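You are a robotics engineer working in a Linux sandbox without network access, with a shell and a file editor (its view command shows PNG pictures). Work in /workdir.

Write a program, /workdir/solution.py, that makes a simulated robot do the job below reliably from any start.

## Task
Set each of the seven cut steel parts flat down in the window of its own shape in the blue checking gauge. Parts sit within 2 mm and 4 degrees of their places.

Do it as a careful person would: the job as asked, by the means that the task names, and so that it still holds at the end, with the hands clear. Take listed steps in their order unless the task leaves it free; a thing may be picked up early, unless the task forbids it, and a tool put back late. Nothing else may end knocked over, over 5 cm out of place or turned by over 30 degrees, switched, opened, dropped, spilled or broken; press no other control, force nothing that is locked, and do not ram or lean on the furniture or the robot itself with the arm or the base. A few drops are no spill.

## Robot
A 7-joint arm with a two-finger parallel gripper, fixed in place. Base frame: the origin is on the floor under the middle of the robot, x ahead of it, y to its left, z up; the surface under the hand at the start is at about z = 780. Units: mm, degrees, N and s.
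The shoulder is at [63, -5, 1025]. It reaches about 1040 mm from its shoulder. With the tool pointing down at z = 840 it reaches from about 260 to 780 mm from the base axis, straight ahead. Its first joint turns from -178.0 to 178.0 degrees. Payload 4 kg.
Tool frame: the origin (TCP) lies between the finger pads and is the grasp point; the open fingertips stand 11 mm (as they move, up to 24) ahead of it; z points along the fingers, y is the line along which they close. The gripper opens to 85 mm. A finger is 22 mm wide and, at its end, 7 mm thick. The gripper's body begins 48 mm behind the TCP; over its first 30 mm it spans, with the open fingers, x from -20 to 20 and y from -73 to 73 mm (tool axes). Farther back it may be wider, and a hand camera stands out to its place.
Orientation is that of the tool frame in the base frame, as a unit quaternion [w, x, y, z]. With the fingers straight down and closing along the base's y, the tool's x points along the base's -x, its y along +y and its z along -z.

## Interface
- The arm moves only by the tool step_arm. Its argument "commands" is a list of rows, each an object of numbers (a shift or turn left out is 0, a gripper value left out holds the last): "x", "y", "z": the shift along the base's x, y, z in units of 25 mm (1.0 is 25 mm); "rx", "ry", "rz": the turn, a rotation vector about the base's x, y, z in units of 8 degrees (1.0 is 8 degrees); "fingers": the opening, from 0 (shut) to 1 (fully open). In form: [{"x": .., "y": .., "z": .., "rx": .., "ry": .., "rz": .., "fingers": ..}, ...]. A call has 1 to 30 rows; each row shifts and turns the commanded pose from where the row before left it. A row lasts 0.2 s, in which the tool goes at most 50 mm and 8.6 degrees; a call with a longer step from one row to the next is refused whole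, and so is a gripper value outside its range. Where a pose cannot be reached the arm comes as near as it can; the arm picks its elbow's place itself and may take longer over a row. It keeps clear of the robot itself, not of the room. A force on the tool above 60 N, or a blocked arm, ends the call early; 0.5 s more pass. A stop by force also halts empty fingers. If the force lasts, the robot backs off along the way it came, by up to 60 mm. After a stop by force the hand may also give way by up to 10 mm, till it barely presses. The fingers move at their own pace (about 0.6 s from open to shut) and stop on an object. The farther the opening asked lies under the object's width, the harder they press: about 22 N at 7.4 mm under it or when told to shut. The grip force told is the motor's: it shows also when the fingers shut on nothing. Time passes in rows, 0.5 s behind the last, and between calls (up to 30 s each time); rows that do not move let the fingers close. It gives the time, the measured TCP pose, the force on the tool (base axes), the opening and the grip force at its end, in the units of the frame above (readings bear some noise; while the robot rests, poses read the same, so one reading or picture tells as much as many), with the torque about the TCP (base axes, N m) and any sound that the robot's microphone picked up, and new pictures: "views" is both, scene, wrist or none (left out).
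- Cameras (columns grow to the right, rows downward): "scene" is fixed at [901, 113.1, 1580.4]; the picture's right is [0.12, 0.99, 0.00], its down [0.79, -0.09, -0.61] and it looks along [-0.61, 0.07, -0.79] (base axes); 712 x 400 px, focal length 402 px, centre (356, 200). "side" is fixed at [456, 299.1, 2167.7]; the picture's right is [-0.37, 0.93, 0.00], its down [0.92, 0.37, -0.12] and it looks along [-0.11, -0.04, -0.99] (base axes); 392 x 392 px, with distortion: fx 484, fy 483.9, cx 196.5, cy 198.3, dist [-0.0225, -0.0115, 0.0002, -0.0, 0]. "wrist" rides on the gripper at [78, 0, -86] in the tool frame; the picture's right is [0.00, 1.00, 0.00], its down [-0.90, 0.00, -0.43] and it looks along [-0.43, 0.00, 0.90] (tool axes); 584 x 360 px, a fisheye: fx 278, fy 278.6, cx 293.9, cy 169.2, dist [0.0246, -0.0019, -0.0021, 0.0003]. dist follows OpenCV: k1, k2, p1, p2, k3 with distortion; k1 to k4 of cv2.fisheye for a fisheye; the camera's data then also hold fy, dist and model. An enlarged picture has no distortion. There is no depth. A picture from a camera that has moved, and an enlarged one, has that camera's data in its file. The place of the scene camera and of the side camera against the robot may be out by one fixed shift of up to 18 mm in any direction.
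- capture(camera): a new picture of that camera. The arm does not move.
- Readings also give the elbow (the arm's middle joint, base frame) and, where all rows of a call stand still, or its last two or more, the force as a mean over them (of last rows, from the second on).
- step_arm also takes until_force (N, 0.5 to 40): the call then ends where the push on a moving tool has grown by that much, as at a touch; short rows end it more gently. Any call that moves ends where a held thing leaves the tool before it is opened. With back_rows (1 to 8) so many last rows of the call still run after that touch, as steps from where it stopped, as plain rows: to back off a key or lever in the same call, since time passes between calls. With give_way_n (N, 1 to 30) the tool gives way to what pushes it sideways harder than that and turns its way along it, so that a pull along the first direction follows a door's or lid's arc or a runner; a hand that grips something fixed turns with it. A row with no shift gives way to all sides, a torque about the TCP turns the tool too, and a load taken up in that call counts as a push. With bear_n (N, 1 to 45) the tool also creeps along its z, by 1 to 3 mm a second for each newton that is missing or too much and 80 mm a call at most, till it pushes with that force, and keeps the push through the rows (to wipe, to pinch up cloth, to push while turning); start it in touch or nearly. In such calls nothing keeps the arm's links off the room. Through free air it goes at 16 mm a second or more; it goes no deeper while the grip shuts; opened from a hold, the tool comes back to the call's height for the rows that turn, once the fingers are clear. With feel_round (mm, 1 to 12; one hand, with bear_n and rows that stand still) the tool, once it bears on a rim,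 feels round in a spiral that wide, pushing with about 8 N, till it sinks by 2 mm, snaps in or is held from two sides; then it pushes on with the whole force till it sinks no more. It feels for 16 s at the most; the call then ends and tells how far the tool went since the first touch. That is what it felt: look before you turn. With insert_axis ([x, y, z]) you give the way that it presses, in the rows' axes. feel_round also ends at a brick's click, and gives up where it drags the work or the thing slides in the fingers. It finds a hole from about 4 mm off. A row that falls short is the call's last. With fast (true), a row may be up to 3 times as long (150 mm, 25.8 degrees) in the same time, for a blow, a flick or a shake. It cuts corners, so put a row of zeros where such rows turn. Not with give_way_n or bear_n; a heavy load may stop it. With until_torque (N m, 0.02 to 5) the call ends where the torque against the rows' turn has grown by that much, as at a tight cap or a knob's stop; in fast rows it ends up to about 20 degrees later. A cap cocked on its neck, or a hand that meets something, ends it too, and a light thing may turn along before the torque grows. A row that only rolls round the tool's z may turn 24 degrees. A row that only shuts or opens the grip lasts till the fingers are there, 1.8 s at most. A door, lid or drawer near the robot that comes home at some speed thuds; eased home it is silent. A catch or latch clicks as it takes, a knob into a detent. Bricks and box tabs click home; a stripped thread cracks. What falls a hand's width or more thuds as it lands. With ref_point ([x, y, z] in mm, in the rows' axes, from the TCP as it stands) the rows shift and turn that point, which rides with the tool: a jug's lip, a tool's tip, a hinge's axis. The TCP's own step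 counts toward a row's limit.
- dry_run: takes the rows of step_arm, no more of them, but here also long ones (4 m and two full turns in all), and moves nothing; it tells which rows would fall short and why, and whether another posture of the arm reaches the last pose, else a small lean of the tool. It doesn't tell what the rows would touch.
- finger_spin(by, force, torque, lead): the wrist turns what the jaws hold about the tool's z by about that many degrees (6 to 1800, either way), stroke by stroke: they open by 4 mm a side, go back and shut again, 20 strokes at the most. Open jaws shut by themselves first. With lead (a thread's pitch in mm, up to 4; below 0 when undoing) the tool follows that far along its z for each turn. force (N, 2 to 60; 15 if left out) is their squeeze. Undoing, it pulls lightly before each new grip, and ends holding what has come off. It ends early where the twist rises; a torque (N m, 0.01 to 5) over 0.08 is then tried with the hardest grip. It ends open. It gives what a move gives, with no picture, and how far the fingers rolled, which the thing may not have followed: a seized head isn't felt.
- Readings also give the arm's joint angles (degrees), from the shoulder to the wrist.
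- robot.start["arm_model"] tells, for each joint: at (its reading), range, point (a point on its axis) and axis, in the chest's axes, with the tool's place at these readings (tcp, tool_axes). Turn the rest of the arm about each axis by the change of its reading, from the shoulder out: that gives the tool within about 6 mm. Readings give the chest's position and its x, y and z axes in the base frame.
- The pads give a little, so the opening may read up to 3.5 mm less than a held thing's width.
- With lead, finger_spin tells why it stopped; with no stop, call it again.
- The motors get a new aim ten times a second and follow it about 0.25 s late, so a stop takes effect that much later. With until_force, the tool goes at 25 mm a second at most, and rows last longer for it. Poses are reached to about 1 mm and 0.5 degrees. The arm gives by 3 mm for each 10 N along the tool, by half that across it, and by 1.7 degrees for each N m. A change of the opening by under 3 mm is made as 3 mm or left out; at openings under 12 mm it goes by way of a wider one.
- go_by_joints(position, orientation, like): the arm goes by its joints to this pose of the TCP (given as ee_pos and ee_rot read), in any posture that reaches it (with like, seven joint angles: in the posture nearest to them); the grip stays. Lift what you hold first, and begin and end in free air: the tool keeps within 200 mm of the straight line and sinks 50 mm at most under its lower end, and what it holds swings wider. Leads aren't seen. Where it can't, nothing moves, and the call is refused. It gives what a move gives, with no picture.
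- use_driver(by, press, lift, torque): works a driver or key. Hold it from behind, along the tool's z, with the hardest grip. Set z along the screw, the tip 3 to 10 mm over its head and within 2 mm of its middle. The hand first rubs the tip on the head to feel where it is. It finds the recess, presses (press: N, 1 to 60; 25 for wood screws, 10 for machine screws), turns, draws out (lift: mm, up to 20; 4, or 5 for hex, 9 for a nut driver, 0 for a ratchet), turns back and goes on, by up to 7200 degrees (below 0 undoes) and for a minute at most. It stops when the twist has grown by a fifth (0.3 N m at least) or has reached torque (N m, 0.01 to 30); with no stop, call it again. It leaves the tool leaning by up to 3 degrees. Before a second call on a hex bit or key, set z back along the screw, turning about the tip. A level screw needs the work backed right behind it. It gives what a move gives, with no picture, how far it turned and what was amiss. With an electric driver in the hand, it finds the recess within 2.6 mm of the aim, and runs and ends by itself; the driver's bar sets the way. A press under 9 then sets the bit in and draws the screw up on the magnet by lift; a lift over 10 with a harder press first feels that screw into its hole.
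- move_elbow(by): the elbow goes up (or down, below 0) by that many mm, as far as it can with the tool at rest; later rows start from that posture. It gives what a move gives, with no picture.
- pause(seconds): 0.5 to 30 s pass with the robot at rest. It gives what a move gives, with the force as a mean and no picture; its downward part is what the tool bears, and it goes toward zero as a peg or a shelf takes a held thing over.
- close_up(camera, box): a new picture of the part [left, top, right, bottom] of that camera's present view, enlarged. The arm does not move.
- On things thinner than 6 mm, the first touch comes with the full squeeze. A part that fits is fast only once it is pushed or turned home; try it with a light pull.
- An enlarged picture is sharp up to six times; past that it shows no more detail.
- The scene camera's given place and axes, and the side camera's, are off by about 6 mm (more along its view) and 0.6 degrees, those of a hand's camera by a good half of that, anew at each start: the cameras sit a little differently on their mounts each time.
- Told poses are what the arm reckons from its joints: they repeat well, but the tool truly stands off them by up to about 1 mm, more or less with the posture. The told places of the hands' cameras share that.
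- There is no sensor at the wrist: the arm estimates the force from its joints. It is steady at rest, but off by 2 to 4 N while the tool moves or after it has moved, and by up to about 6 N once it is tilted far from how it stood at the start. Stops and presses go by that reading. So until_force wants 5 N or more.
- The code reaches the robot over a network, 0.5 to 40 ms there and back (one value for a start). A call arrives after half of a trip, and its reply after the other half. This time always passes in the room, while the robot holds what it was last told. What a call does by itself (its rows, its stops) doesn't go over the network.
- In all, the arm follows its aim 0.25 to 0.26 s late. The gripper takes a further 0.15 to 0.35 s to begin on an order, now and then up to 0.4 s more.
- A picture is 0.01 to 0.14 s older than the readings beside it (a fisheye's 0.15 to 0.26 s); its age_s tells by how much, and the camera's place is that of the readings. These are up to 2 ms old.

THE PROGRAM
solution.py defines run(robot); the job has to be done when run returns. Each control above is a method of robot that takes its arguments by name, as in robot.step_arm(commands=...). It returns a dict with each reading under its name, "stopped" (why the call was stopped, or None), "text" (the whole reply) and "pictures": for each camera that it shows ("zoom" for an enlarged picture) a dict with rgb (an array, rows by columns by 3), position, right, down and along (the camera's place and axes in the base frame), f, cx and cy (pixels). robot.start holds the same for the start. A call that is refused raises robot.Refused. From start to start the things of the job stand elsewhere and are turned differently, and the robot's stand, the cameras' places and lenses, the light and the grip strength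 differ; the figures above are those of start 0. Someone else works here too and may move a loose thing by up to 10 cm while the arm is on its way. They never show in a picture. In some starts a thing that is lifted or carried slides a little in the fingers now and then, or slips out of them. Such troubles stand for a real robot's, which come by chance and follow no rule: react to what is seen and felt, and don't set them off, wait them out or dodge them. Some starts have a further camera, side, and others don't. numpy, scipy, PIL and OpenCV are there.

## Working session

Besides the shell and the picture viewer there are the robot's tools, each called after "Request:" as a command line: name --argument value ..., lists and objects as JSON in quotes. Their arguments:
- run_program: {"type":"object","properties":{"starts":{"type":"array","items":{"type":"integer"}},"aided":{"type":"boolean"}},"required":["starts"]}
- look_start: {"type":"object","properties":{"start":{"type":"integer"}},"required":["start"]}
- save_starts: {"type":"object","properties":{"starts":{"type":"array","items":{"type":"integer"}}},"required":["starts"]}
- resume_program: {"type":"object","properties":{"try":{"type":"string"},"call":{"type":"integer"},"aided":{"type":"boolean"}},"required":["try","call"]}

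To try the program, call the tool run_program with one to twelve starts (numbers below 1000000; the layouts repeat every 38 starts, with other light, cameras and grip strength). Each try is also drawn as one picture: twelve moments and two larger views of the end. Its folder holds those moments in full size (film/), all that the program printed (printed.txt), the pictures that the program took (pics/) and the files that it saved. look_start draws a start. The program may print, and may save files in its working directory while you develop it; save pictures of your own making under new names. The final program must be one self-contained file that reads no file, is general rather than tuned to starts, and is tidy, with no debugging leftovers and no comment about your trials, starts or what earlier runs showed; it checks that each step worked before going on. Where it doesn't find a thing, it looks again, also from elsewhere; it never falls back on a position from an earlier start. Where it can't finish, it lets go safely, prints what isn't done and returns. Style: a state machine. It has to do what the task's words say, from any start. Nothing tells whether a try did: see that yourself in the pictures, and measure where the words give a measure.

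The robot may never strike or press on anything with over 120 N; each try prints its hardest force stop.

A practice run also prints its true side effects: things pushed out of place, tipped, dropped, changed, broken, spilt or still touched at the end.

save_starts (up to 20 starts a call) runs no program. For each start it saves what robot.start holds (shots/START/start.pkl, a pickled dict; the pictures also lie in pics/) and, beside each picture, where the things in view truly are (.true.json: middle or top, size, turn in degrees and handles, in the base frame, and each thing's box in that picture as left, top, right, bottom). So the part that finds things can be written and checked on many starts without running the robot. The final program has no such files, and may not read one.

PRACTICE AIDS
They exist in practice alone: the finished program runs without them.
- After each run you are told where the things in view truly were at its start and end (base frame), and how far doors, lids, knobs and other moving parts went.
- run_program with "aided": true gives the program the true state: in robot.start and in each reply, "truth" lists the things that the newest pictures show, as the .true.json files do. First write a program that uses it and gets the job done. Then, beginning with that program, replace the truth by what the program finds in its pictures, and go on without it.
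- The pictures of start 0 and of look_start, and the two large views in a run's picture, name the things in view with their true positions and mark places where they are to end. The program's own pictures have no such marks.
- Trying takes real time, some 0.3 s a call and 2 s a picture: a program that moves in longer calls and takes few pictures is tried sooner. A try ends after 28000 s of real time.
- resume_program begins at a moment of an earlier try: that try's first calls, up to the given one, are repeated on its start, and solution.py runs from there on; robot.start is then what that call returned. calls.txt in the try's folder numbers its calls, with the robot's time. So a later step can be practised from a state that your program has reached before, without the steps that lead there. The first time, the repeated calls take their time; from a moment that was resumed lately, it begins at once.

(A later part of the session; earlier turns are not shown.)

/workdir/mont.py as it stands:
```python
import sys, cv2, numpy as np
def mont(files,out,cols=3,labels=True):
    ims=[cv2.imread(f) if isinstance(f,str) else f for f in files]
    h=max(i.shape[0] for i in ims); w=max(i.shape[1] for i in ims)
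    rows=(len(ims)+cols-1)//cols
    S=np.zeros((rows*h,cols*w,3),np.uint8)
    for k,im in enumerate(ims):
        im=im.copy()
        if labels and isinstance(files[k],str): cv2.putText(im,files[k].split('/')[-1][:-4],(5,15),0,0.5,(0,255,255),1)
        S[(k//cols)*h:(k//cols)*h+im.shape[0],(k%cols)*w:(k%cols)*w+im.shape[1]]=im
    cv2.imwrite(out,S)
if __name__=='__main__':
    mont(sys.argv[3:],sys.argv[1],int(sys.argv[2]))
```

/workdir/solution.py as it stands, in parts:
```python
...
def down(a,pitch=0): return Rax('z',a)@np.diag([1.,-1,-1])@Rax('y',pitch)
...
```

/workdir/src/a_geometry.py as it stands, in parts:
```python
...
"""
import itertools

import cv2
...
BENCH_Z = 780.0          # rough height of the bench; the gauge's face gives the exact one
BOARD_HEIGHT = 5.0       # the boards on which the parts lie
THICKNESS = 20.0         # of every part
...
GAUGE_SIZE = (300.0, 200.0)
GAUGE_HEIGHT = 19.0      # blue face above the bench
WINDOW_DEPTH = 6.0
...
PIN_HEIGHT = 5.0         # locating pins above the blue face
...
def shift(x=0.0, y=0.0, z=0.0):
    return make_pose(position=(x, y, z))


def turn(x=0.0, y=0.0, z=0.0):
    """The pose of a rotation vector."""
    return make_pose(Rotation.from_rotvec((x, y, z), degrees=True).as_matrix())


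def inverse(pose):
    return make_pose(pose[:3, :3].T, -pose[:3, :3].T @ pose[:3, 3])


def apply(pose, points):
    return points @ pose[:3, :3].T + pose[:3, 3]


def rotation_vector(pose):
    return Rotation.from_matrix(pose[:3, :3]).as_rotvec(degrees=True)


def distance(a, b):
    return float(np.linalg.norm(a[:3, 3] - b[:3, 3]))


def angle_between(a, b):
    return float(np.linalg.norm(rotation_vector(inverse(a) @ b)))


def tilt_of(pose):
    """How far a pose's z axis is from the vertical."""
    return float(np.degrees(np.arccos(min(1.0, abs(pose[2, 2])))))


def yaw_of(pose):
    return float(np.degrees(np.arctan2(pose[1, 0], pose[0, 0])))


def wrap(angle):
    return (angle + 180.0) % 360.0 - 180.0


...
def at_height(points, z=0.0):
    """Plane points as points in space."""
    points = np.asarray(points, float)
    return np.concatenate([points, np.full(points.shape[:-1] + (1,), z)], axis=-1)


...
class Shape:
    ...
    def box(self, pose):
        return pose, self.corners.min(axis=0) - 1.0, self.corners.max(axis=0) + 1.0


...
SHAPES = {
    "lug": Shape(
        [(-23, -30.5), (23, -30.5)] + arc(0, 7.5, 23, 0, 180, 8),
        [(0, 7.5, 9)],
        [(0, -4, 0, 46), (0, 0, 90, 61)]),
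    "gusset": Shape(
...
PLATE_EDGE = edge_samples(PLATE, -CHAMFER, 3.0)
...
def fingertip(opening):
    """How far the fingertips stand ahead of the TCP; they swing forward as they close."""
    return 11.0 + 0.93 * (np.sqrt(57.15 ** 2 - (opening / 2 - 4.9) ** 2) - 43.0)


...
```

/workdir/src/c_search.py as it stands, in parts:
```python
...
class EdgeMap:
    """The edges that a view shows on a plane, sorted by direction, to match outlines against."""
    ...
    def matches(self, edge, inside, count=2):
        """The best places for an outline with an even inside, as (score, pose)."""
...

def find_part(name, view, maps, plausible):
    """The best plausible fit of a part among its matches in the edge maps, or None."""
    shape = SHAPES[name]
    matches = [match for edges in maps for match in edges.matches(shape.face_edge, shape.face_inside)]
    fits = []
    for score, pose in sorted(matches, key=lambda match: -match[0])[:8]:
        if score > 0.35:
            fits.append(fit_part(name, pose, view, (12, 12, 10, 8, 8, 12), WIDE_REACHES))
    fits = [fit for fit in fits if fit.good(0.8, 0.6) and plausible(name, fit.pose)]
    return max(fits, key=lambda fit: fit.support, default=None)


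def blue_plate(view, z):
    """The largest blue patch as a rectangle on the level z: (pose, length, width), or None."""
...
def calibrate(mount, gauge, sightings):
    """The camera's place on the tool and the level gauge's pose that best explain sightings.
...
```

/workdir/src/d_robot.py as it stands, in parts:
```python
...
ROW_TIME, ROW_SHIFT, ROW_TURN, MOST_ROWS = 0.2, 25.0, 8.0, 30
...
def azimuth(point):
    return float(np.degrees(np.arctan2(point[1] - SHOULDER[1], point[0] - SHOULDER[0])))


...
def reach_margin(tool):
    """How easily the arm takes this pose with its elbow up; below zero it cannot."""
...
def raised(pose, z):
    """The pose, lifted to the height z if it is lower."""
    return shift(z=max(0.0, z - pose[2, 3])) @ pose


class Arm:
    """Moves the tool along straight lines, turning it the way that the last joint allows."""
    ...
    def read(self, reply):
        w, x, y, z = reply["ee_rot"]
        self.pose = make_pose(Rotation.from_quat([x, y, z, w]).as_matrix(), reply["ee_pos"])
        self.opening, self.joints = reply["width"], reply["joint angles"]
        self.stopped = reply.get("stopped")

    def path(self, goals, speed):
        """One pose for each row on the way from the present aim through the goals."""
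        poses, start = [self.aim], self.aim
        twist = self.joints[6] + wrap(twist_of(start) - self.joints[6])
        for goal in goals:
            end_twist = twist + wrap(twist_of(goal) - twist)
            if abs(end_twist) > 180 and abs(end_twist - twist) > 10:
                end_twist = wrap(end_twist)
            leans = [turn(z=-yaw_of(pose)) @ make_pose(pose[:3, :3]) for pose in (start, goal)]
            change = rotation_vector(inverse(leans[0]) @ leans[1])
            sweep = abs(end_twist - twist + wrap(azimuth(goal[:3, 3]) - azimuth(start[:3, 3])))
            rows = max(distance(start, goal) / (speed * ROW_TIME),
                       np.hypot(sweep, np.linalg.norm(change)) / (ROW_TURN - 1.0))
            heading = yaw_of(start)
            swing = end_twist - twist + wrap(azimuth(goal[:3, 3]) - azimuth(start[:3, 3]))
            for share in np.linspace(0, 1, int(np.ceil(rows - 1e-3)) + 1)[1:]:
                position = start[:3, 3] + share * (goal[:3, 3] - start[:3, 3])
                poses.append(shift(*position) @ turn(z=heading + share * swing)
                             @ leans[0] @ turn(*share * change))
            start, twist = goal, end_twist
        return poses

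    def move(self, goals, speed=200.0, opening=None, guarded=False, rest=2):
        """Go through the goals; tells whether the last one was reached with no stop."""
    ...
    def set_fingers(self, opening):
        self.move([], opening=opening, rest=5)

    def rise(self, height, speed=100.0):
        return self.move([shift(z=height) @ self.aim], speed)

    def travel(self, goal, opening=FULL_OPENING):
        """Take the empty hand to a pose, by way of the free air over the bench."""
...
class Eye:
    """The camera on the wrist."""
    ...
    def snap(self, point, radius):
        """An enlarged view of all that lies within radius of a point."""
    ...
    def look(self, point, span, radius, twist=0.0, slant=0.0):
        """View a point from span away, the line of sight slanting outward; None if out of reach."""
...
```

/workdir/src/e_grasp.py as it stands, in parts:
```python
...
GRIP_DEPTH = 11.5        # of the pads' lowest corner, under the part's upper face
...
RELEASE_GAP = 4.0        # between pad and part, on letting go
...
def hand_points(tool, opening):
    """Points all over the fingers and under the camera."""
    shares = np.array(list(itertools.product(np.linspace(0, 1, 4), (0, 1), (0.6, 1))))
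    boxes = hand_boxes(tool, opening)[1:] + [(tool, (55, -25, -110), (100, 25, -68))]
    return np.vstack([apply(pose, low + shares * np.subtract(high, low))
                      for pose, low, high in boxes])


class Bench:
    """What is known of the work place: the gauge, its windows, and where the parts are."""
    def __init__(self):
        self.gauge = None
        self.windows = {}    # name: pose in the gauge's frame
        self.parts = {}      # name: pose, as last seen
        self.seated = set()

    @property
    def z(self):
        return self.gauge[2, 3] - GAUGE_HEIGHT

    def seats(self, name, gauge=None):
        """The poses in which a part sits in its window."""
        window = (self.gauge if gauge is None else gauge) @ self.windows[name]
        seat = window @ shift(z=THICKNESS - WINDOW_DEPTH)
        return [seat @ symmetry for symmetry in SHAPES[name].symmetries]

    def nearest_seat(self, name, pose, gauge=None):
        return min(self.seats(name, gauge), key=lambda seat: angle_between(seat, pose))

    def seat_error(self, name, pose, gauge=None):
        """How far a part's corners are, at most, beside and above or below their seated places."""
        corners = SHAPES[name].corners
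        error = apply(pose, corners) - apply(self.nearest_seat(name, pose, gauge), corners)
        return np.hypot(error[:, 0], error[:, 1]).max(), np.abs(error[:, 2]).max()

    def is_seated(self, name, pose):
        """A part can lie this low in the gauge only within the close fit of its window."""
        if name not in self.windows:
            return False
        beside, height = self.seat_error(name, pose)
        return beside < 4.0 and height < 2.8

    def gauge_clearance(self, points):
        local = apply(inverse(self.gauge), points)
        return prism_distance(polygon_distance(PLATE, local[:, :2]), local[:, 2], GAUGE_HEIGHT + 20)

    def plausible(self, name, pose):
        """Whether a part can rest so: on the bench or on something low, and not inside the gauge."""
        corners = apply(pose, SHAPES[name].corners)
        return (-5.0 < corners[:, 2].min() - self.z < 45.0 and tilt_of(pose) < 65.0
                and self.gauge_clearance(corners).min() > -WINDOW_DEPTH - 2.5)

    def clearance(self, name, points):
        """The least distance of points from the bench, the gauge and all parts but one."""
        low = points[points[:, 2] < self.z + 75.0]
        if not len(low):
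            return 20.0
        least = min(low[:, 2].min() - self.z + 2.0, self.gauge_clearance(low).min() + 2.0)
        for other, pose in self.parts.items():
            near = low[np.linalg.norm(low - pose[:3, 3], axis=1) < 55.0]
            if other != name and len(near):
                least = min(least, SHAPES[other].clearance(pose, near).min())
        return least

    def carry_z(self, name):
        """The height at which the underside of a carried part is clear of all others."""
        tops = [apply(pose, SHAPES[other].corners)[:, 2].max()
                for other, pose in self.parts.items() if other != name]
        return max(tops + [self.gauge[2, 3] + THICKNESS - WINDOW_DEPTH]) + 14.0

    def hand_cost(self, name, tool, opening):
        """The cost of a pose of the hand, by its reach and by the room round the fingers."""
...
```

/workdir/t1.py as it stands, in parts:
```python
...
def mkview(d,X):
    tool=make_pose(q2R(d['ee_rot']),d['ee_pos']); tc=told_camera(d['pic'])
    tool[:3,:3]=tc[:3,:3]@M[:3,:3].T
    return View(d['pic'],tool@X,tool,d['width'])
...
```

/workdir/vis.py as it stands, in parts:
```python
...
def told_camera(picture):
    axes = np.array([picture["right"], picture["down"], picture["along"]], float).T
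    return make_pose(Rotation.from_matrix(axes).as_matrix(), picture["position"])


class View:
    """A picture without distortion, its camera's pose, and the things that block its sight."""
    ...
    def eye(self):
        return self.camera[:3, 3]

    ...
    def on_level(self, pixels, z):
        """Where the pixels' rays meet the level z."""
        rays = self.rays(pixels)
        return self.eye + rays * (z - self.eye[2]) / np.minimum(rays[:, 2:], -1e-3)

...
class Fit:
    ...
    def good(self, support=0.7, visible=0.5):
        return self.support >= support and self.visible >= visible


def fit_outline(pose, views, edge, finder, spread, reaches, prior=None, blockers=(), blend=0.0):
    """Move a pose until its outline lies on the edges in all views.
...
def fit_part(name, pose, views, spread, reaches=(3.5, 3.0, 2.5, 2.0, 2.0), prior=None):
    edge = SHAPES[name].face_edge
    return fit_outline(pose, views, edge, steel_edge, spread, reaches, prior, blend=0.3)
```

```bash
cd /workdir && python3 - <<'EOF'
e=open('src/e_grasp.py').read()
e=e.replace("np.linspace(0, 1, 4)","np.linspace(0, 1, 6)")
e=e.replace("least = min(low[:, 2].min() - self.z + 2.0, self.gauge_clearance(low).min() + 2.0)","least = min(low[:, 2].min() - self.z, self.gauge_clearance(low + (0.0, 0.0, 2.0)).min())")
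open('src/e_grasp.py','w').write(e)
d=open('src/d_robot.py').read()
d=d.replace('''            sweep = abs(end_twist - twist + wrap(azimuth(goal[:3, 3]) - azimuth(start[:3, 3])))
            rows = max(distance(start, goal) / (speed * ROW_TIME),
                       np.hypot(sweep, np.linalg.norm(change)) / (ROW_TURN - 1.0))
            heading = yaw_of(start)
            swing = end_twist - twist + wrap(azimuth(goal[:3, 3]) - azimuth(start[:3, 3]))
''','''            swing = end_twist - twist + wrap(azimuth(goal[:3, 3]) - azimuth(start[:3, 3]))
            rows = max(distance(start, goal) / (speed * ROW_TIME),
                       (abs(swing) + np.linalg.norm(change)) / ROW_TURN)
''').replace("turn(z=heading + share * swing)","turn(z=yaw_of(start) + share * swing)")
open('src/d_robot.py','w').write(d)
EOF
cat > src/f_job.py <<'EOF'
# ---------------------------------------------------------------- the job

MOST_TRIES = 10          # for one part
CARRY_SPEED = 100.0
HOVER = WINDOW_DEPTH + PIN_HEIGHT + 4.0   # a part is lined up this far above its seat
GAUGE_VIEWS = ((-80, 15), (-30, -15), (30, 15), (80, -15))   # twist and slant


def leaning_planes(pose, tilts):
    """Planes through a pose's origin that lean all round by the tilts."""
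    return [pose @ turn(tilt * np.cos(a), tilt * np.sin(a))
            for tilt in tilts for a in np.linspace(0, 2 * np.pi, 1 + tilt // 3, endpoint=False)]


class Job:
    """The state machine. Each state is a method that returns the next state."""

    def __init__(self, robot):
        self.robot = robot
        self.arm = Arm(robot)
        self.eye = Eye(robot, self.arm)
        self.bench = Bench()
        self.tries = collections.Counter()
        self.failures = collections.defaultdict(list)   # name: grasps that did not work
        self.free_spots = []   # poses in which parts have lain flat, away from the gauge
        self.name = None       # the part in work
        self.last_seen = None  # where that part was before it was missed
        self.grasp = None
        self.target = None     # where the part is being taken
        self.held = None       # its pose in the tool's frame, while it is held

    def run(self):
        state = self.find_gauge
        while state:
            try:
                state = state()
            except self.robot.Refused as refusal:
                print(f"A call was refused: {refusal}")
                state = self.finish if self.exhausted("refusals", 4) else self.recover

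    def exhausted(self, what, limit):
        """Count one more try at something; tells whether that is more than the limit."""
        self.tries[what] += 1
        return self.tries[what] > limit

    # ------------------------------------------------------------ the gauge

    def find_gauge(self):
        """Bring the wrist camera over the blue plate."""
        if self.exhausted("gauge", 4):
            return self.finish
        z = BENCH_Z + GAUGE_HEIGHT
        picture = self.robot.capture(camera="scene")["pictures"]["scene"]
        patch = blue_plate(View(picture, told_camera(picture)), z)
        guesses = [patch[0][:3, 3]] if patch else []
        guesses += [apply(turn(z=angle), np.array([500.0, 0.0, z])) for angle in (0, 35, 70, -35)]
        for point in guesses:
            for _ in range(3):
                view = self.eye.look(point, 330, 300)
                patch = blue_plate(view, z) if view else None
                if not patch:
                    break
                if np.allclose(patch[1:], GAUGE_SIZE, rtol=0.08):
                    return self.measure_gauge(patch[0], view)
                point = patch[0][:3, 3]
        return self.find_gauge

    def measure_gauge(self, gauge, first_view):
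        """View the plate from several sides, to learn its pose and the camera's place on the hand."""
        views = [first_view] + [self.eye.look(gauge[:3, 3], 320, 300, *way) for way in GAUGE_VIEWS]
        views, sightings = [view for view in views if view], []
        for view in list(views):
            fit = fit_outline(gauge, [view], PLATE_EDGE, blue_edge, (5, 5, 5, 30, 30, 30),
                              (16, 14, 10, 6, 3, 2, 2))
            if fit.good(0.75, 0.6):
                sightings.append((view.tool, inverse(view.camera) @ fit.pose))
            else:
                views.remove(view)
        if len(views) < 3:
            return self.find_gauge
        mount, gauge, misfit = calibrate(self.eye.mount, gauge, sightings)
        if misfit > 3.0:
            return self.find_gauge
        self.eye.mount, self.arm.free_z = mount, gauge[2, 3] - GAUGE_HEIGHT + 100.0
        for view, (_, seen) in zip(views, sightings):
            view.camera = gauge @ inverse(seen)
        self.bench.set_gauge(gauge)
        self.find_windows(views)
        return self.choose

    def find_windows(self, views):
        """Tell the windows apart by their shapes."""
        gauge, windows = self.bench.gauge, self.bench.windows
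        for view in views:
            names = [name for name in SHAPES if name not in windows]
            edges = EdgeMap(view, gauge, GAUGE_SIZE[0] / 2) if names else None
            for name in names:
                shape = SHAPES[name]
                fit = max((fit_outline(pose, views, shape.window_edge, blue_edge,
                                       (0.01, 0.01, 10, 5, 5, 0.01), (5, 4, 3, 2.5, 2.5))
                           for _, pose in edges.matches(shape.window_edge, shape.face_inside)),
                          key=lambda fit: fit.support)
                if fit.good(0.8, 0.9):
                    windows[name] = inverse(gauge) @ fit.pose

    def gauge_in(self, view):
        """The gauge's pose as this view shows it, free of the arm's errors; None if it is not there."""
        bench = self.bench
        edges = [PLATE_EDGE] + [(apply(pose, SHAPES[name].window_edge[0]),
                                 SHAPES[name].window_edge[1] @ pose[:3, :3].T)
                                for name, pose in bench.windows.items() if name not in bench.seated]
        blockers = [SHAPES[name].box(pose) for name, pose in bench.parts.items()]
        fit = fit_outline(bench.gauge, [view], tuple(map(np.vstack, zip(*edges))), blue_edge,
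                          (0.1, 0.1, 0.4, 1.0, 1.0, 0.5), (3.5, 3, 2.5, 2), blockers)
        if fit.visible < 0.03:
            return bench.gauge
        return fit.pose if fit.support > 0.4 else None

    # ------------------------------------------------------------ finding parts

    def choose(self):
        """Go on with the part in work, else take the one that is easiest to grasp."""
        bench = self.bench
        left = [name for name in SHAPES if name not in bench.seated and self.tries[name] < MOST_TRIES]
        if not left:
            return self.check_all
        ready = [name for name in left if name in bench.windows]
        if not ready:
            return self.find_gauge
        if self.name not in ready:
            plans = {name: bench.plan(name, bench.seats(name), self.failures[name])
                     for name in ready if name in bench.parts}
            costs = {name: plan[0] if plan else 1000.0 for name, plan in plans.items()}
            self.name, self.last_seen = min(ready, key=lambda name: costs.get(name, 500.0)), None
        self.tries[self.name] += 1
        return self.inspect if self.name in bench.parts else self.search

    def note_parts(self, view, point, radius, thorough):
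        """Update the poses of the loose parts round a point; tells whether the part in work is there.

        A thorough look also finds that part where it leans on something or lies on top of it.
        """
        bench, found = self.bench, set()
        level = shift(*point[:2], bench.z + BOARD_HEIGHT + THICKNESS)
        maps = [EdgeMap(view, level, radius)]
        for name in [name for name in SHAPES if name not in bench.seated]:
            fit = None
            if name in bench.parts:
                fit = fit_part(name, bench.parts[name], view, (5, 5, 5, 4, 4, 4))
            if not (fit and fit.good(0.8, 0.6) and bench.plausible(name, fit.pose)):
                fit = find_part(name, view, maps, bench.plausible)
            if not fit and thorough and name == self.name:
                planes = [plane for height in (0, 14, 28)
                          for plane in leaning_planes(shift(z=height) @ level, (0, 18, 36))]
                fit = find_part(name, view, (EdgeMap(view, plane, radius) for plane in planes),
                                bench.plausible)
            if fit:
                bench.parts[name] = fit.pose
                found.add(name)
        return self.name in found

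    def search(self):
        """Look for the part in work: where it was last, then beside the gauge and over the bench."""
        bench = self.bench
        spots = sorted(itertools.product((290, -290, 150, -150, 430, -430, 0), (0, -110, 110)),
                       key=lambda spot: np.hypot(abs(spot[0]) - 290, spot[1]))
        points = apply(bench.gauge, at_height(spots))
        again = self.exhausted(("search", self.name), 1)
        if self.last_seen is not None:
            points = [self.last_seen] + sorted(points, key=lambda p: np.linalg.norm(p - self.last_seen))
        else:
            known = np.array([pose[:3, 3] for pose in self.free_spots] + [(0.0, 0.0, 0.0)])
            points = sorted(points, key=lambda p: np.linalg.norm(known - p, axis=1).min() < 140)
        for point in points:
            view = self.eye.look(point, 280, 220, twist=60.0 * again)
            if view and self.note_parts(view, point, 150, again or self.last_seen is not None):
                return self.inspect
        self.tries[self.name] += MOST_TRIES // 2
        self.name = None
        return self.choose

    def inspect(self):
        """Look closely at the part and at its neighbours."""
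        bench, name = self.bench, self.name
        point = bench.parts[name][:3, 3]
        for twist in (0, 70):
            view = self.eye.look(point, 180, 130, twist)
            if view and self.note_parts(view, point, 100, thorough=True):
                if bench.is_seated(name, bench.parts[name]):
                    bench.seated.add(name)
                    return self.choose
                return self.plan
        del bench.parts[name]
        self.last_seen = point
        return self.choose

    # ------------------------------------------------------------ picking up

    def plan(self):
        """Choose a grasp that suits the window too, or else one that suits a free spot."""
        bench, name = self.bench, self.name
        plan = (bench.plan(name, bench.seats(name), self.failures[name])
                or bench.plan(name, self.resting_places(), self.failures[name]))
        if not plan:
            print(f"There is no room to grasp the {name} now.")
            self.name = None
            return self.choose
        _, self.grasp, self.target = plan
        return self.approach

    def resting_places(self):
        """Poses in which the part in work could be put down, clear of the others."""
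        others = [pose for name, pose in self.bench.parts.items() if name != self.name]
        return [spot @ turn(z=yaw) for spot in self.free_spots[:3] for yaw in range(0, 360, 60)
                if all(distance(spot, other) > 80.0 for other in others)]

    def approach(self):
        """Stand over the part with open fingers and make sure that it is still there."""
        bench, name, grasp = self.bench, self.name, self.grasp
        pose = bench.parts[name]
        if not self.arm.travel(pose @ shift(z=32.0) @ grasp.tool, grasp.opening):
            self.failures[name].append(grasp.key)
            return self.recover
        fit = fit_part(name, pose, self.eye.snap(pose[:3, 3], 60), (2, 2, 4, 3, 3, 2))
        if not fit.good(0.7, 0.4) or distance(fit.pose, pose) > 4.0:
            self.failures[name].append(grasp.key)
            return self.choose
        bench.parts[name] = fit.pose
        return self.grip

    def grip(self):
        arm, name, grasp = self.arm, self.name, self.grasp
        pose = self.bench.parts[name]
        if arm.move([pose @ grasp.tool], speed=25.0, guarded=True, rest=1):
            arm.set_fingers(0.0)
            if abs(arm.opening - grasp.width) < 4.0:
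                self.held = inverse(arm.pose) @ pose
                self.held[1, 3] = inverse(grasp.tool)[1, 3]
                return self.lift
            arm.set_fingers(grasp.opening)
        print(f"The fingers did not get a hold on the {name}.")
        self.failures[name].append(grasp.key)
        return self.recover

    def lift(self):
        bench, name = self.bench, self.name
        pose = bench.parts[name]
        if tilt_of(pose) < 3.0 and bench.gauge_clearance(pose[None, :3, 3])[0] > 50.0:
            self.free_spots.append(shift(*pose[:3, 3]))
        lowest = apply(pose, SHAPES[name].corners)[:, 2].min()
        self.arm.rise(max(bench.carry_z(name) - lowest, 12.0), speed=60.0)
        if not self.holding():
            return self.dropped
        return self.carry if self.measure_held() else self.put_aside

    def holding(self):
        """Whether the part is still between the fingers; if so, its pose is brought up to date."""
        self.bench.parts[self.name] = self.arm.pose @ self.held
        return self.arm.opening > self.grasp.width - 6.0 and "left" not in (self.arm.stopped or "")

    def measure_held(self):
        """See how the part lies in the fingers, for it may slide; gives the view, or None."""
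        name = self.name
        view = self.eye.snap(apply(self.arm.pose, np.array([10.0, 0.0, 20.0])), 95)
        pose = view.tool @ self.held
        fit = fit_part(name, pose, view, (4, 4, 3, 3, 3, 3))
        if not fit.good(0.85, 0.4):
            pads = view.tool @ shift(z=fingertip(self.grasp.width) - GRIP_DEPTH / 2)
            planes = [pads @ shift(z=slide) @ turn(y=tip) @ inverse(pads) @ pose
                      for slide in (0, 6) for tip in (0, -15, 15, -30, 30)]
            other = find_part(name, view, (EdgeMap(view, plane, 25) for plane in planes),
                              lambda _, found: distance(found, pose) < 35.0, visible=0.4)
            if other and other.support > fit.support:
                fit = other
        if not fit.good(0.7, 0.4):
            return None
        self.held = inverse(view.tool) @ fit.pose
        self.bench.parts[name] = fit.pose
        return view

    # ------------------------------------------------------------ setting down

    def tool_for(self, pose):
        """The tool's pose that brings the held part to a pose."""
        symmetric = [pose @ symmetry @ inverse(self.held) for symmetry in SHAPES[self.name].symmetries]
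        return min(symmetric, key=lambda tool: angle_between(tool, pose @ self.grasp.tool))

    def carry_over(self, target):
        """Take the held part, level and clear of all others, to over a pose."""
        arm, z = self.arm, self.bench.carry_z(self.name)
        lowest = apply(arm.pose @ self.held, SHAPES[self.name].corners)[:, 2].min()
        way = [shift(z=max(0.0, z - lowest - 2.0)) @ arm.aim, self.tool_for(raised(target, z + THICKNESS))]
        return arm.move(way, CARRY_SPEED, rest=3)

    def carry(self):
        if not self.bench.is_seated(self.name, self.target):
            return self.put_aside
        arrived = self.carry_over(self.target)
        if not self.holding():
            return self.dropped
        return self.line_up if arrived else self.put_aside

    def line_up(self):
        """Bring the part level and just over its window, as one picture shows the two."""
        arm, bench, name = self.arm, self.bench, self.name
        for step in range(5):
            view = self.measure_held()
            if not view:
                return self.put_aside
            gauge = self.gauge_in(view)
            if gauge is None:
                print("The gauge is not where it was.")
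                bench.stale = True
                return self.put_aside
            pose = bench.parts[name]
            self.target = bench.nearest_seat(name, self.target, gauge)
            beside, height = bench.seat_error(name, shift(z=-HOVER) @ pose, gauge)
            if height < 2.0 and beside < 0.6 + 0.2 * step:
                return self.insert
            hover = self.tool_for(shift(z=HOVER) @ self.target)
            if reach_margin(hover) < 0:
                break
            arm.move([raised(hover, arm.aim[2, 3]), hover], speed=40.0, rest=3)
            if not self.holding():
                return self.dropped
        return self.put_aside

    def insert(self):
        """Lower the part until it bears, and see whether it is down in its window."""
        arm, bench, name = self.arm, self.bench, self.name
        arm.move([shift(z=-HOVER - 6.0) @ arm.aim], speed=8.0, guarded=True, rest=0)
        if not self.holding():
            return self.dropped
        if self.measure_held():
            corners = apply(bench.parts[name], SHAPES[name].corners[len(SHAPES[name].outline):])
            if corners[:, 2].max() < bench.gauge[2, 3] - 2.5:
                return self.release
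        print(f"The {name} has not gone into its window.")
        arm.rise(self.target[2, 3] + HOVER - bench.parts[name][2, 3], speed=40.0)
        if not self.holding():
            return self.dropped
        return self.put_aside if self.exhausted(("insert", name, self.tries[name]), 2) else self.line_up

    def let_go(self):
        self.arm.set_fingers(self.arm.opening + 2 * RELEASE_GAP)
        self.held = None
        self.arm.move([shift(z=45.0) @ self.arm.aim], speed=60.0, rest=3)

    def release(self):
        """Let go, and see that the part sits in its window."""
        bench, name = self.bench, self.name
        self.let_go()
        pose = bench.parts[name]
        fit = fit_part(name, pose, self.eye.snap(pose[:3, 3], 60), (3, 3, 3, 3, 3, 3))
        if fit.good(0.7, 0.4) and bench.is_seated(name, fit.pose):
            bench.parts[name] = fit.pose
            bench.seated.add(name)
            print(f"The {name} is in its window.")
        return self.choose

    # ------------------------------------------------------------ when things go wrong

    def dropped(self):
        print(f"The {self.name} has slipped from the fingers.")
        pose = self.bench.parts[self.name]
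        self.bench.parts[self.name] = shift(*pose[:2, 3], self.bench.z + THICKNESS) @ turn(z=yaw_of(pose))
        self.held = None
        return self.recover

    def put_aside(self):
        """Put the held part down on a free spot, to be grasped anew."""
        self.set_down()
        return self.find_gauge if self.bench.stale else self.choose

    def set_down(self):
        arm, bench, name = self.arm, self.bench, self.name
        print(f"Putting the {name} down.")
        self.failures[name].append(self.grasp.key)
        costs = [(bench.hand_cost(name, self.tool_for(place), arm.opening + 2 * RELEASE_GAP)
                  + distance(place, arm.pose) / 100.0, k, place)
                 for k, place in enumerate(self.resting_places())]
        if costs and min(costs)[0] < np.inf:
            self.carry_over(min(costs)[2])
        if self.holding():
            fall = bench.parts[name][2, 3] - THICKNESS - bench.z
            arm.move([shift(z=-fall - 6.0) @ arm.aim], speed=15.0, guarded=True, rest=0)
            self.holding()
        self.let_go()

    def recover(self):
        """Free the hand and take it up, then go on."""
        if self.held is not None:
            return self.put_aside
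        self.arm.move([raised(self.arm.aim, self.arm.free_z)], speed=100.0)
        return self.choose if self.bench.gauge is not None else self.find_gauge

    # ------------------------------------------------------------ the end

    def check_all(self):
        """Look over the gauge once more; a part that does not show seated is taken up again."""
        bench = self.bench
        doubtful = set(bench.seated)
        for x in (-60.0, 60.0):
            view = self.eye.look(apply(bench.gauge, np.array([x, 0.0, 0.0])), 220, 160)
            for name in list(doubtful) if view else []:
                fit = fit_part(name, bench.parts[name], view, (2, 2, 3, 3, 3, 2))
                if fit.good(0.7, 0.6) and bench.is_seated(name, fit.pose):
                    doubtful.remove(name)
        if not doubtful or self.exhausted("checks", 2):
            return self.finish
        bench.seated -= doubtful
        return self.choose

    def finish(self):
        try:
            if self.held is not None:
                self.set_down()
            self.arm.move([raised(self.arm.aim, self.arm.free_z + 50.0)])
        except self.robot.Refused as refusal:
            print(f"A call was refused: {refusal}")
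        left = [name for name in SHAPES if name not in self.bench.seated]
        print(f"Not in the gauge: {', '.join(left)}." if left else "All seven parts are in the gauge.")


def run(robot):
    Job(robot).run()
EOF
python3 - <<'EOF'
a=open('/workdir/src/a_geometry.py').read()
a=a.replace("import itertools\n","import collections\nimport itertools\n")
open('/workdir/src/a_geometry.py','w').write(a)
c=open('/workdir/src/c_search.py').read()
c=c.replace("def find_part(name, view, maps, plausible):","def find_part(name, view, maps, plausible, visible=0.6):").replace("fit.good(0.8, 0.6)","fit.good(0.8, visible)")
open('/workdir/src/c_search.py','w').write(c)
e=open('/workdir/src/e_grasp.py').read()
e=e.replace('''        self.seated = set()

''','''        self.seated = set()
        self.stale = False   # whether the gauge has to be found anew

    def set_gauge(self, gauge):
        """Take a new pose of the gauge; the windows and the seated parts go with it."""
        if self.gauge is not None:
            gauge = min(gauge, gauge @ turn(z=180), key=lambda pose: angle_between(pose, self.gauge))
            for name in self.seated:
                self.parts[name] = gauge @ inverse(self.gauge) @ self.parts[name]
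        self.gauge, self.stale = gauge, False

''')
open('/workdir/src/e_grasp.py','w').write(e)
EOF
cat > dev.py <<'EOF'


# ======== development wrapper (never part of the final program) ========
import pickle as _pickle, time as _time, traceback as _tb, copy as _copy
class _Rec:
    def __init__(s, robot):
        s._r=robot; s.start=robot.start; s.Refused=robot.Refused; s.log=[]
    def __getattr__(s,k):
        f=getattr(s._r,k)
        def g(**kw):
            try: r=f(**kw)
            except s.Refused as e:
                s.log.append((k,kw,str(e))); raise
            s.log.append((k,kw,r))
            if k!='close_up' and k!='capture':
                print('   #%d %s n=%s t=%.0f pos %s j %s w %.1f F %s %s'%(len(s.log),k,len(kw.get('commands',[])),r.get('clock',0),r['ee_pos'],[round(j) for j in r['joint angles']],r['width'],r['wrist_force'],r.get('stopped') or ''))
                for l in r['text'].split('\n'):
                    if 'out of reach' in l or 'sound' in l or 'heard' in l: print('      !!',l[:200])
            else: print('   #%d %s'%(len(s.log),k))
            return r
        return g
def _fmt(p): return '(%.1f %.1f %.1f yaw %.1f tilt %.1f)'%(*p[:3,3],yaw_of(p),tilt_of(p))
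def _trace():
    g=globals()
    def wrapfn(name,show):
        f=g[name]
        def h(*a,**k):
            r=f(*a,**k); show(r,*a,**k); return r
        g[name]=h
    depth=[0]
    fp=g['find_part']
    def fp2(name,*a,**k):
        depth[0]+=1; t=_time.process_time(); r=fp(name,*a,**k); depth[0]-=1
        if r: print('      found',name,_fmt(r.pose),'sup %.2f vis %.2f'%(r.support,r.visible),'%.1fs'%(_time.process_time()-t))
        return r
    g['find_part']=fp2
    wrapfn('fit_part',lambda r,n,*a,**k: depth[0] or r.visible==0 or print('      fit',n,_fmt(r.pose),'sup %.2f vis %.2f'%(r.support,r.visible)))
    wrapfn('fit_outline',lambda r,p,v,e,f,*a,**k: f is blue_edge and print('      blue',_fmt(r.pose),'sup %.2f vis %.2f'%(r.support,r.visible)))
    wrapfn('calibrate',lambda r,m,*a: print('      calib',(inverse(m)@r[0])[:3,3].round(2),rotation_vector(inverse(m)@r[0]).round(2),_fmt(r[1]),'misfit %.2f'%r[2]))
    for n in 'find_gauge measure_gauge choose search inspect plan approach grip lift carry line_up insert release dropped put_aside recover check_all finish'.split():
        def mk(n,f):
            def h(s,*a):
                print('==',n,s.name or '', ('grip %s lean %.0f open %.0f'%(s.grasp.key,tilt_of(s.grasp.tool),s.grasp.opening)) if n=='approach' else ''); return f(s,*a)
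            return h
        if hasattr(Job,n): setattr(Job,n,mk(n,getattr(Job,n)))
_run=run
def run(robot):
    _trace(); rec=_Rec(robot); t=_time.process_time()
    try: _run(rec)
    except Exception: print(_tb.format_exc()); raise
    finally:
        print('cpu %.0f s, calls %d'%(_time.process_time()-t,len(rec.log)))
        if not getattr(robot,'replay',False): _pickle.dump((rec.start,rec.log),open('rec.pkl','wb'))
EOF
cat > build.sh <<'EOF'
#!/bin/bash
cd /workdir
python3 - "$1" <<'PY'
import glob,sys
t="\n\n\n".join(open(f).read().strip("\n") for f in sorted(glob.glob('src/*.py')))+"\n"
open('vis.py','w').write(t)
open('devsol.py','w').write(t+open('dev.py').read())
open('solution.py','w').write(t if sys.argv[1]=='final' else t+open('dev.py').read())
PY
python3 -c "import ast;ast.parse(open('/workdir/solution.py').read())"; wc -l vis.py
EOF
chmod +x build.sh; ./build.sh dev
cat > t4.py <<'EOF'
from vis import *
import pickle,json,glob,time
for s in range(38):
    st=pickle.load(open(f'shots/{s}/start.pkl','rb')); p=st['pictures']['scene']
    r=blue_plate(View(p,told_camera(p)),799)
    print(s,r and (r[0][:2,3].round(),round(yaw_of(r[0])),round(r[1]),round(r[2])),end='; ')
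print()
from t1 import mkview
X,G=pickle.load(open('X0.pkl','rb'))
D=pickle.load(open('runs/005_start0/out.pkl','rb'))
print([d['tag'] for d in D])
v=mkview(D[0],X); t=time.time(); e=EdgeMap(v,G,150); print(time.time()-t)
for n,s in SHAPES.items():
    t=time.time(); m=e.matches(s.window_edge,s.face_inside); print(n,[(round(a,2),(inverse(G)@p)[:2,3].round(),round(yaw_of(inverse(G)@p))) for a,p in m],round(time.time()-t,2))
B=Bench(); B.gauge=G
for d in D:
  if d['tag'] in('part_lug','part_link'):
    v=mkview(d,X); c=v.on_level(np.array([[292.,292]]),805)[0]; e=EdgeMap(v,shift(*c),100)
    for n,s in SHAPES.items():
        t=time.time(); m=e.matches(s.face_edge,s.face_inside); f=find_part(n,v,[e],B.plausible); print(d['tag'],n,[round(a,2) for a,p in m],f and (f.support,f.visible),round(time.time()-t,2))
EOF
python3 t4.py
```

```text
1241 vis.py
0 (array([431., 279.]), 135, 286, 191); 1 (array([532., 403.]), 136, 289, 192); 2 (array([476., 334.]), 135, 284, 188); 3 (array([702.,  67.]), 31, 56, 41); 4 (array([451., 227.]), 135, 280, 185); 5 (array([460., 259.]), 135, 282, 188); 6 (array([422., 359.]), 135, 293, 195); 7 (array([429., 370.]), 134, 296, 189); 8 (array([460., 313.]), 135, 289, 193); 9 (array([501., 230.]), 135, 288, 188); 10 (array([528., 326.]), 135, 290, 194); 11 (array([482., 373.]), 134, 292, 195); 12 (array([401., 369.]), 135, 296, 198); 13 (array([480., 409.]), 135, 272, 185); 14 (array([434., 266.]), 135, 289, 192); 15 (array([491., 330.]), 135, 289, 193); 16 (array([437., 399.]), 136, 288, 192); 17 (array([519., 335.]), 135, 274, 186); 18 (array([554., 283.]), 136, 277, 164); 19 (array([447., 343.]), 44, 189, 129); 20 (array([568., 252.]), 135, 278, 185); 21 (array([477., 375.]), 136, 304, 201); 22 (array([514., 269.]), 135, 293, 196); 23 (array([542.,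 393.]), 104, 261, 126); 24 (array([407., 429.]), 135, 298, 196); 25 (array([1473., -195.]), 132, 1310, 812); 26 (array([483., 267.]), 134, 282, 186); 27 (array([468., 438.]), 136, 294, 191); 28 (array([499., 276.]), 134, 294, 194); 29 (array([465., 206.]), 136, 290, 194); 30 (array([511., 396.]), 136, 290, 190); 31 (array([445., 390.]), 135, 294, 195); 32 (array([342., 346.]), 136, 288, 187); 33 (array([459., 398.]), 135, 295, 194); 34 None; 35 (array([467., 337.]), 134, 266, 180); 36 (array([461., 246.]), 135, 290, 194); 37 (array([421., 371.]), 135, 293, 196); 
['gauge', 'win_tee', 'win_tee', 'win_angle', 'win_angle', 'win_flange', 'win_flange', 'win_fork', 'win_fork', 'win_link', 'win_link', 'win_gusset', 'win_gusset', 'win_lug', 'win_lug', 'gauge', 'gauge', 'gauge', 'gauge', 'gauge', 'gauge', 'part_gusset', 'part_gusset', 'part_gusset', 'part_fork', 'part_fork', 'part_fork', 'part_link', 'part_link', 'part_link', 'part_tee', 'part_tee', 'part_tee', 'part_lug', 'part_lug', 'part_lug', 'part_flange', 'part_flange', 'part_flange', 'part_angle', 'part_angle', 'part_angle']
0.15950679779052734
lug [(0.82, array([-104.,   46.]), 180), (0.67, array([104.,  48.]), 180)] 0.04
gusset [(0.88, array([-27.,  45.]), 0), (0.5, array([-6., 87.]), 45)] 0.05
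angle [(0.84, array([ -2., -42.]), 90), (0.63, array([-116.,   74.]), -90)] 0.04
tee [(0.65, array([ 95., -44.]), -115), (0.59, array([-70.,  66.]), 0)] 0.04
flange [(0.9, array([-93., -44.]), 60), (0.89, array([-93., -44.]), -120)] 0.03
link [(0.8, array([39., 44.]), -15), (0.53, array([68., 34.]), 0)] 0.03
fork [(0.89, array([105.,  46.]), 0), (0.52, array([123.,  75.]), 180)] 0.05
part_link lug [0.37, 0.36] None 0.12
part_link gusset [0.36, 0.32] None 0.08
part_link angle [0.44, 0.39] None 0.12
part_link tee [0.38, 0.31] None 0.05
part_link flange [0.42, 0.34] None 0.09
part_link link [0.89, 0.52] (0.9861111111111112, 1.0) 0.12
part_link fork [0.34, 0.32] None 0.05
part_link lug [0.43, 0.35] None 0.12
part_link gusset [0.42, 0.38] (0.8363636363636364, 0.6111111111111112) 0.1
part_link angle [0.5, 0.43] None 0.11
part_link tee [0.47, 0.38] None 0.11
part_link flange [0.35, 0.33] None 0.05
part_link link [0.85, 0.56] (0.9833333333333333, 1.0) 0.11
part_link fork [0.34, 0.33] None 0.05
part_link lug [0.46, 0.44] None 0.12
part_link gusset [0.42, 0.36] None 0.1
part_link angle [0.48, 0.46] None 0.1
part_link tee [0.4, 0.38] None 0.11
part_link flange [0.41, 0.38] None 0.12
part_link link [0.93, 0.56] (0.9916666666666667, 1.0) 0.1
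part_link fork [0.44, 0.37] None 0.12
part_lug lug [0.88, 0.59] (0.9764705882352942, 1.0) 0.12
part_lug gusset [0.42, 0.39] None 0.11
part_lug angle [0.56, 0.49] None 0.12
part_lug tee [0.38, 0.35] None 0.11
part_lug flange [0.5, 0.46] None 0.14
part_lug link [0.44, 0.34] None 0.05
part_lug fork [0.54, 0.45] None 0.13
part_lug lug [0.91, 0.6] (0.9934640522875817, 1.0) 0.13
part_lug gusset [0.41, 0.39] None 0.12
part_lug angle [0.53, 0.44] None 0.12
part_lug tee [0.43, 0.34] None 0.08
part_lug flange [0.51, 0.51] None 0.14
part_lug link [0.41, 0.35] None 0.12
part_lug fork [0.57, 0.46] None 0.13
part_lug lug [0.84, 0.62] (1.0, 1.0) 0.12
part_lug gusset [0.42, 0.37] None 0.11
part_lug angle [0.56, 0.46] None 0.12
part_lug tee [0.42, 0.35] None 0.11
part_lug flange [0.46, 0.43] None 0.14
part_lug link [0.39, 0.37] None 0.11
part_lug fork [0.52, 0.41] None 0.13
```

```bash
cd /workdir && cat > t5.py <<'EOF'
from vis import *
import pickle,json,glob
from mont import mont
ims=[]
for s in range(38):
    st=pickle.load(open(f'shots/{s}/start.pkl','rb')); o=[]
    for cam in ('scene','wrist'):
        p=st['pictures'][cam]; rgb=p['rgb'].astype(np.float32)
        v=View(p,told_camera(p)); L=v.colour[...,0]
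        m=(L>40)&(L<230)
        b=cv2.GaussianBlur(v.blue,(0,0),1.5)
        o.append('%s med %.2f p90 %.2f p98 %.2f p99.5 %.2f L %.0f'%(cam,np.median(b[m]),*np.percentile(b[m],[90,98,99.5]),np.median(L)))
    print(s,*o,sep=' | ')
mont([f'shots/{s}/pics/000_{c}.png' for c in ('scene','wrist') for s in (3,19,25,34)],'v/a.png',4)
EOF
python3 t5.py
```

```text
0 | scene med -0.02 p90 0.05 p98 0.33 p99.5 0.42 L 104 | wrist med -0.04 p90 0.07 p98 0.49 p99.5 0.52 L 104
1 | scene med -0.07 p90 -0.00 p98 0.39 p99.5 0.49 L 97 | wrist med -0.08 p90 0.01 p98 0.52 p99.5 0.55 L 92
2 | scene med -0.12 p90 -0.03 p98 0.45 p99.5 0.54 L 99 | wrist med -0.13 p90 -0.05 p98 0.51 p99.5 0.56 L 116
3 | scene med -0.17 p90 -0.08 p98 0.18 p99.5 0.28 L 102 | wrist med -0.14 p90 -0.02 p98 0.38 p99.5 0.44 L 109
4 | scene med -0.16 p90 -0.09 p98 0.28 p99.5 0.38 L 120 | wrist med -0.04 p90 0.03 p98 0.55 p99.5 0.60 L 158
5 | scene med -0.10 p90 -0.01 p98 0.26 p99.5 0.37 L 99 | wrist med 0.03 p90 0.08 p98 0.65 p99.5 0.72 L 113
6 | scene med -0.06 p90 0.01 p98 0.32 p99.5 0.43 L 111 | wrist med -0.00 p90 0.08 p98 0.56 p99.5 0.60 L 98
7 | scene med -0.07 p90 -0.01 p98 0.35 p99.5 0.42 L 106 | wrist med -0.05 p90 0.03 p98 0.54 p99.5 0.60 L 78
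8 | scene med -0.02 p90 0.08 p98 0.39 p99.5 0.49 L 101 | wrist med -0.02 p90 0.05 p98 0.53 p99.5 0.62 L 110
9 | scene med -0.17 p90 -0.10 p98 0.38 p99.5 0.46 L 93 | wrist med -0.08 p90 0.04 p98 0.39 p99.5 0.43 L 105
10 | scene med -0.06 p90 -0.00 p98 0.42 p99.5 0.52 L 115 | wrist med -0.07 p90 0.01 p98 0.47 p99.5 0.51 L 109
11 | scene med -0.03 p90 0.07 p98 0.56 p99.5 0.62 L 113 | wrist med -0.09 p90 0.25 p98 0.46 p99.5 0.50 L 115
12 | scene med 0.02 p90 0.11 p98 0.35 p99.5 0.69 L 99 | wrist med -0.02 p90 0.07 p98 0.40 p99.5 0.46 L 100
13 | scene med -0.13 p90 -0.05 p98 0.00 p99.5 0.29 L 88 | wrist med -0.03 p90 0.05 p98 0.57 p99.5 0.62 L 77
14 | scene med -0.06 p90 0.03 p98 0.52 p99.5 0.58 L 107 | wrist med -0.07 p90 0.00 p98 0.41 p99.5 0.47 L 94
15 | scene med -0.06 p90 0.02 p98 0.37 p99.5 0.62 L 100 | wrist med -0.10 p90 0.01 p98 0.46 p99.5 0.50 L 118
16 | scene med -0.14 p90 -0.04 p98 0.33 p99.5 0.43 L 110 | wrist med -0.07 p90 0.05 p98 0.54 p99.5 0.58 L 109
17 | scene med -0.07 p90 -0.00 p98 0.31 p99.5 0.44 L 114 | wrist med -0.08 p90 -0.01 p98 0.43 p99.5 0.48 L 88
18 | scene med -0.06 p90 0.05 p98 0.25 p99.5 0.36 L 113 | wrist med -0.10 p90 -0.01 p98 0.42 p99.5 0.45 L 101
19 | scene med -0.18 p90 -0.08 p98 0.22 p99.5 0.34 L 101 | wrist med -0.09 p90 0.10 p98 0.53 p99.5 0.57 L 116
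20 | scene med -0.08 p90 -0.02 p98 0.30 p99.5 0.47 L 110 | wrist med -0.09 p90 -0.02 p98 0.40 p99.5 0.49 L 80
21 | scene med 0.06 p90 0.14 p98 0.29 p99.5 0.71 L 96 | wrist med -0.03 p90 0.04 p98 0.55 p99.5 0.60 L 98
22 | scene med -0.04 p90 0.02 p98 0.59 p99.5 0.64 L 97 | wrist med -0.05 p90 -0.00 p98 0.55 p99.5 0.64 L 91
23 | scene med -0.13 p90 -0.02 p98 0.19 p99.5 0.35 L 105 | wrist med -0.05 p90 0.01 p98 0.55 p99.5 0.62 L 98
24 | scene med -0.04 p90 0.04 p98 0.29 p99.5 0.51 L 118 | wrist med 0.01 p90 0.11 p98 0.56 p99.5 0.59 L 110
25 | scene med 0.24 p90 0.31 p98 0.69 p99.5 0.91 L 87 | wrist med -0.05 p90 0.02 p98 0.47 p99.5 0.53 L 88
26 | scene med -0.05 p90 0.04 p98 0.24 p99.5 0.43 L 124 | wrist med 0.00 p90 0.08 p98 0.47 p99.5 0.54 L 128
27 | scene med -0.11 p90 -0.05 p98 0.24 p99.5 0.36 L 84 | wrist med -0.04 p90 0.28 p98 0.53 p99.5 0.57 L 115
28 | scene med -0.00 p90 0.09 p98 0.43 p99.5 0.60 L 112 | wrist med -0.03 p90 0.14 p98 0.41 p99.5 0.45 L 126
29 | scene med -0.04 p90 0.03 p98 0.44 p99.5 0.54 L 95 | wrist med -0.09 p90 0.00 p98 0.45 p99.5 0.48 L 104
30 | scene med -0.06 p90 0.01 p98 0.25 p99.5 0.33 L 90 | wrist med -0.02 p90 0.06 p98 0.50 p99.5 0.55 L 88
31 | scene med -0.02 p90 0.02 p98 0.23 p99.5 0.39 L 87 | wrist med -0.02 p90 0.09 p98 0.57 p99.5 0.61 L 102
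32 | scene med -0.10 p90 -0.01 p98 0.23 p99.5 0.36 L 140 | wrist med -0.10 p90 -0.02 p98 0.40 p99.5 0.47 L 80
33 | scene med -0.03 p90 0.06 p98 0.29 p99.5 0.41 L 109 | wrist med -0.06 p90 0.16 p98 0.42 p99.5 0.49 L 125
34 | scene med -0.14 p90 -0.05 p98 0.01 p99.5 0.15 L 95 | wrist med -0.11 p90 -0.04 p98 0.47 p99.5 0.58 L 92
35 | scene med -0.14 p90 -0.02 p98 0.27 p99.5 0.40 L 112 | wrist med -0.07 p90 0.06 p98 0.44 p99.5 0.50 L 112
36 | scene med -0.00 p90 0.09 p98 0.40 p99.5 0.48 L 91 | wrist med -0.14 p90 0.15 p98 0.48 p99.5 0.52 L 125
37 | scene med -0.09 p90 -0.02 p98 0.43 p99.5 0.54 L 98 | wrist med -0.12 p90 -0.02 p98 0.46 p99.5 0.51 L 112
```

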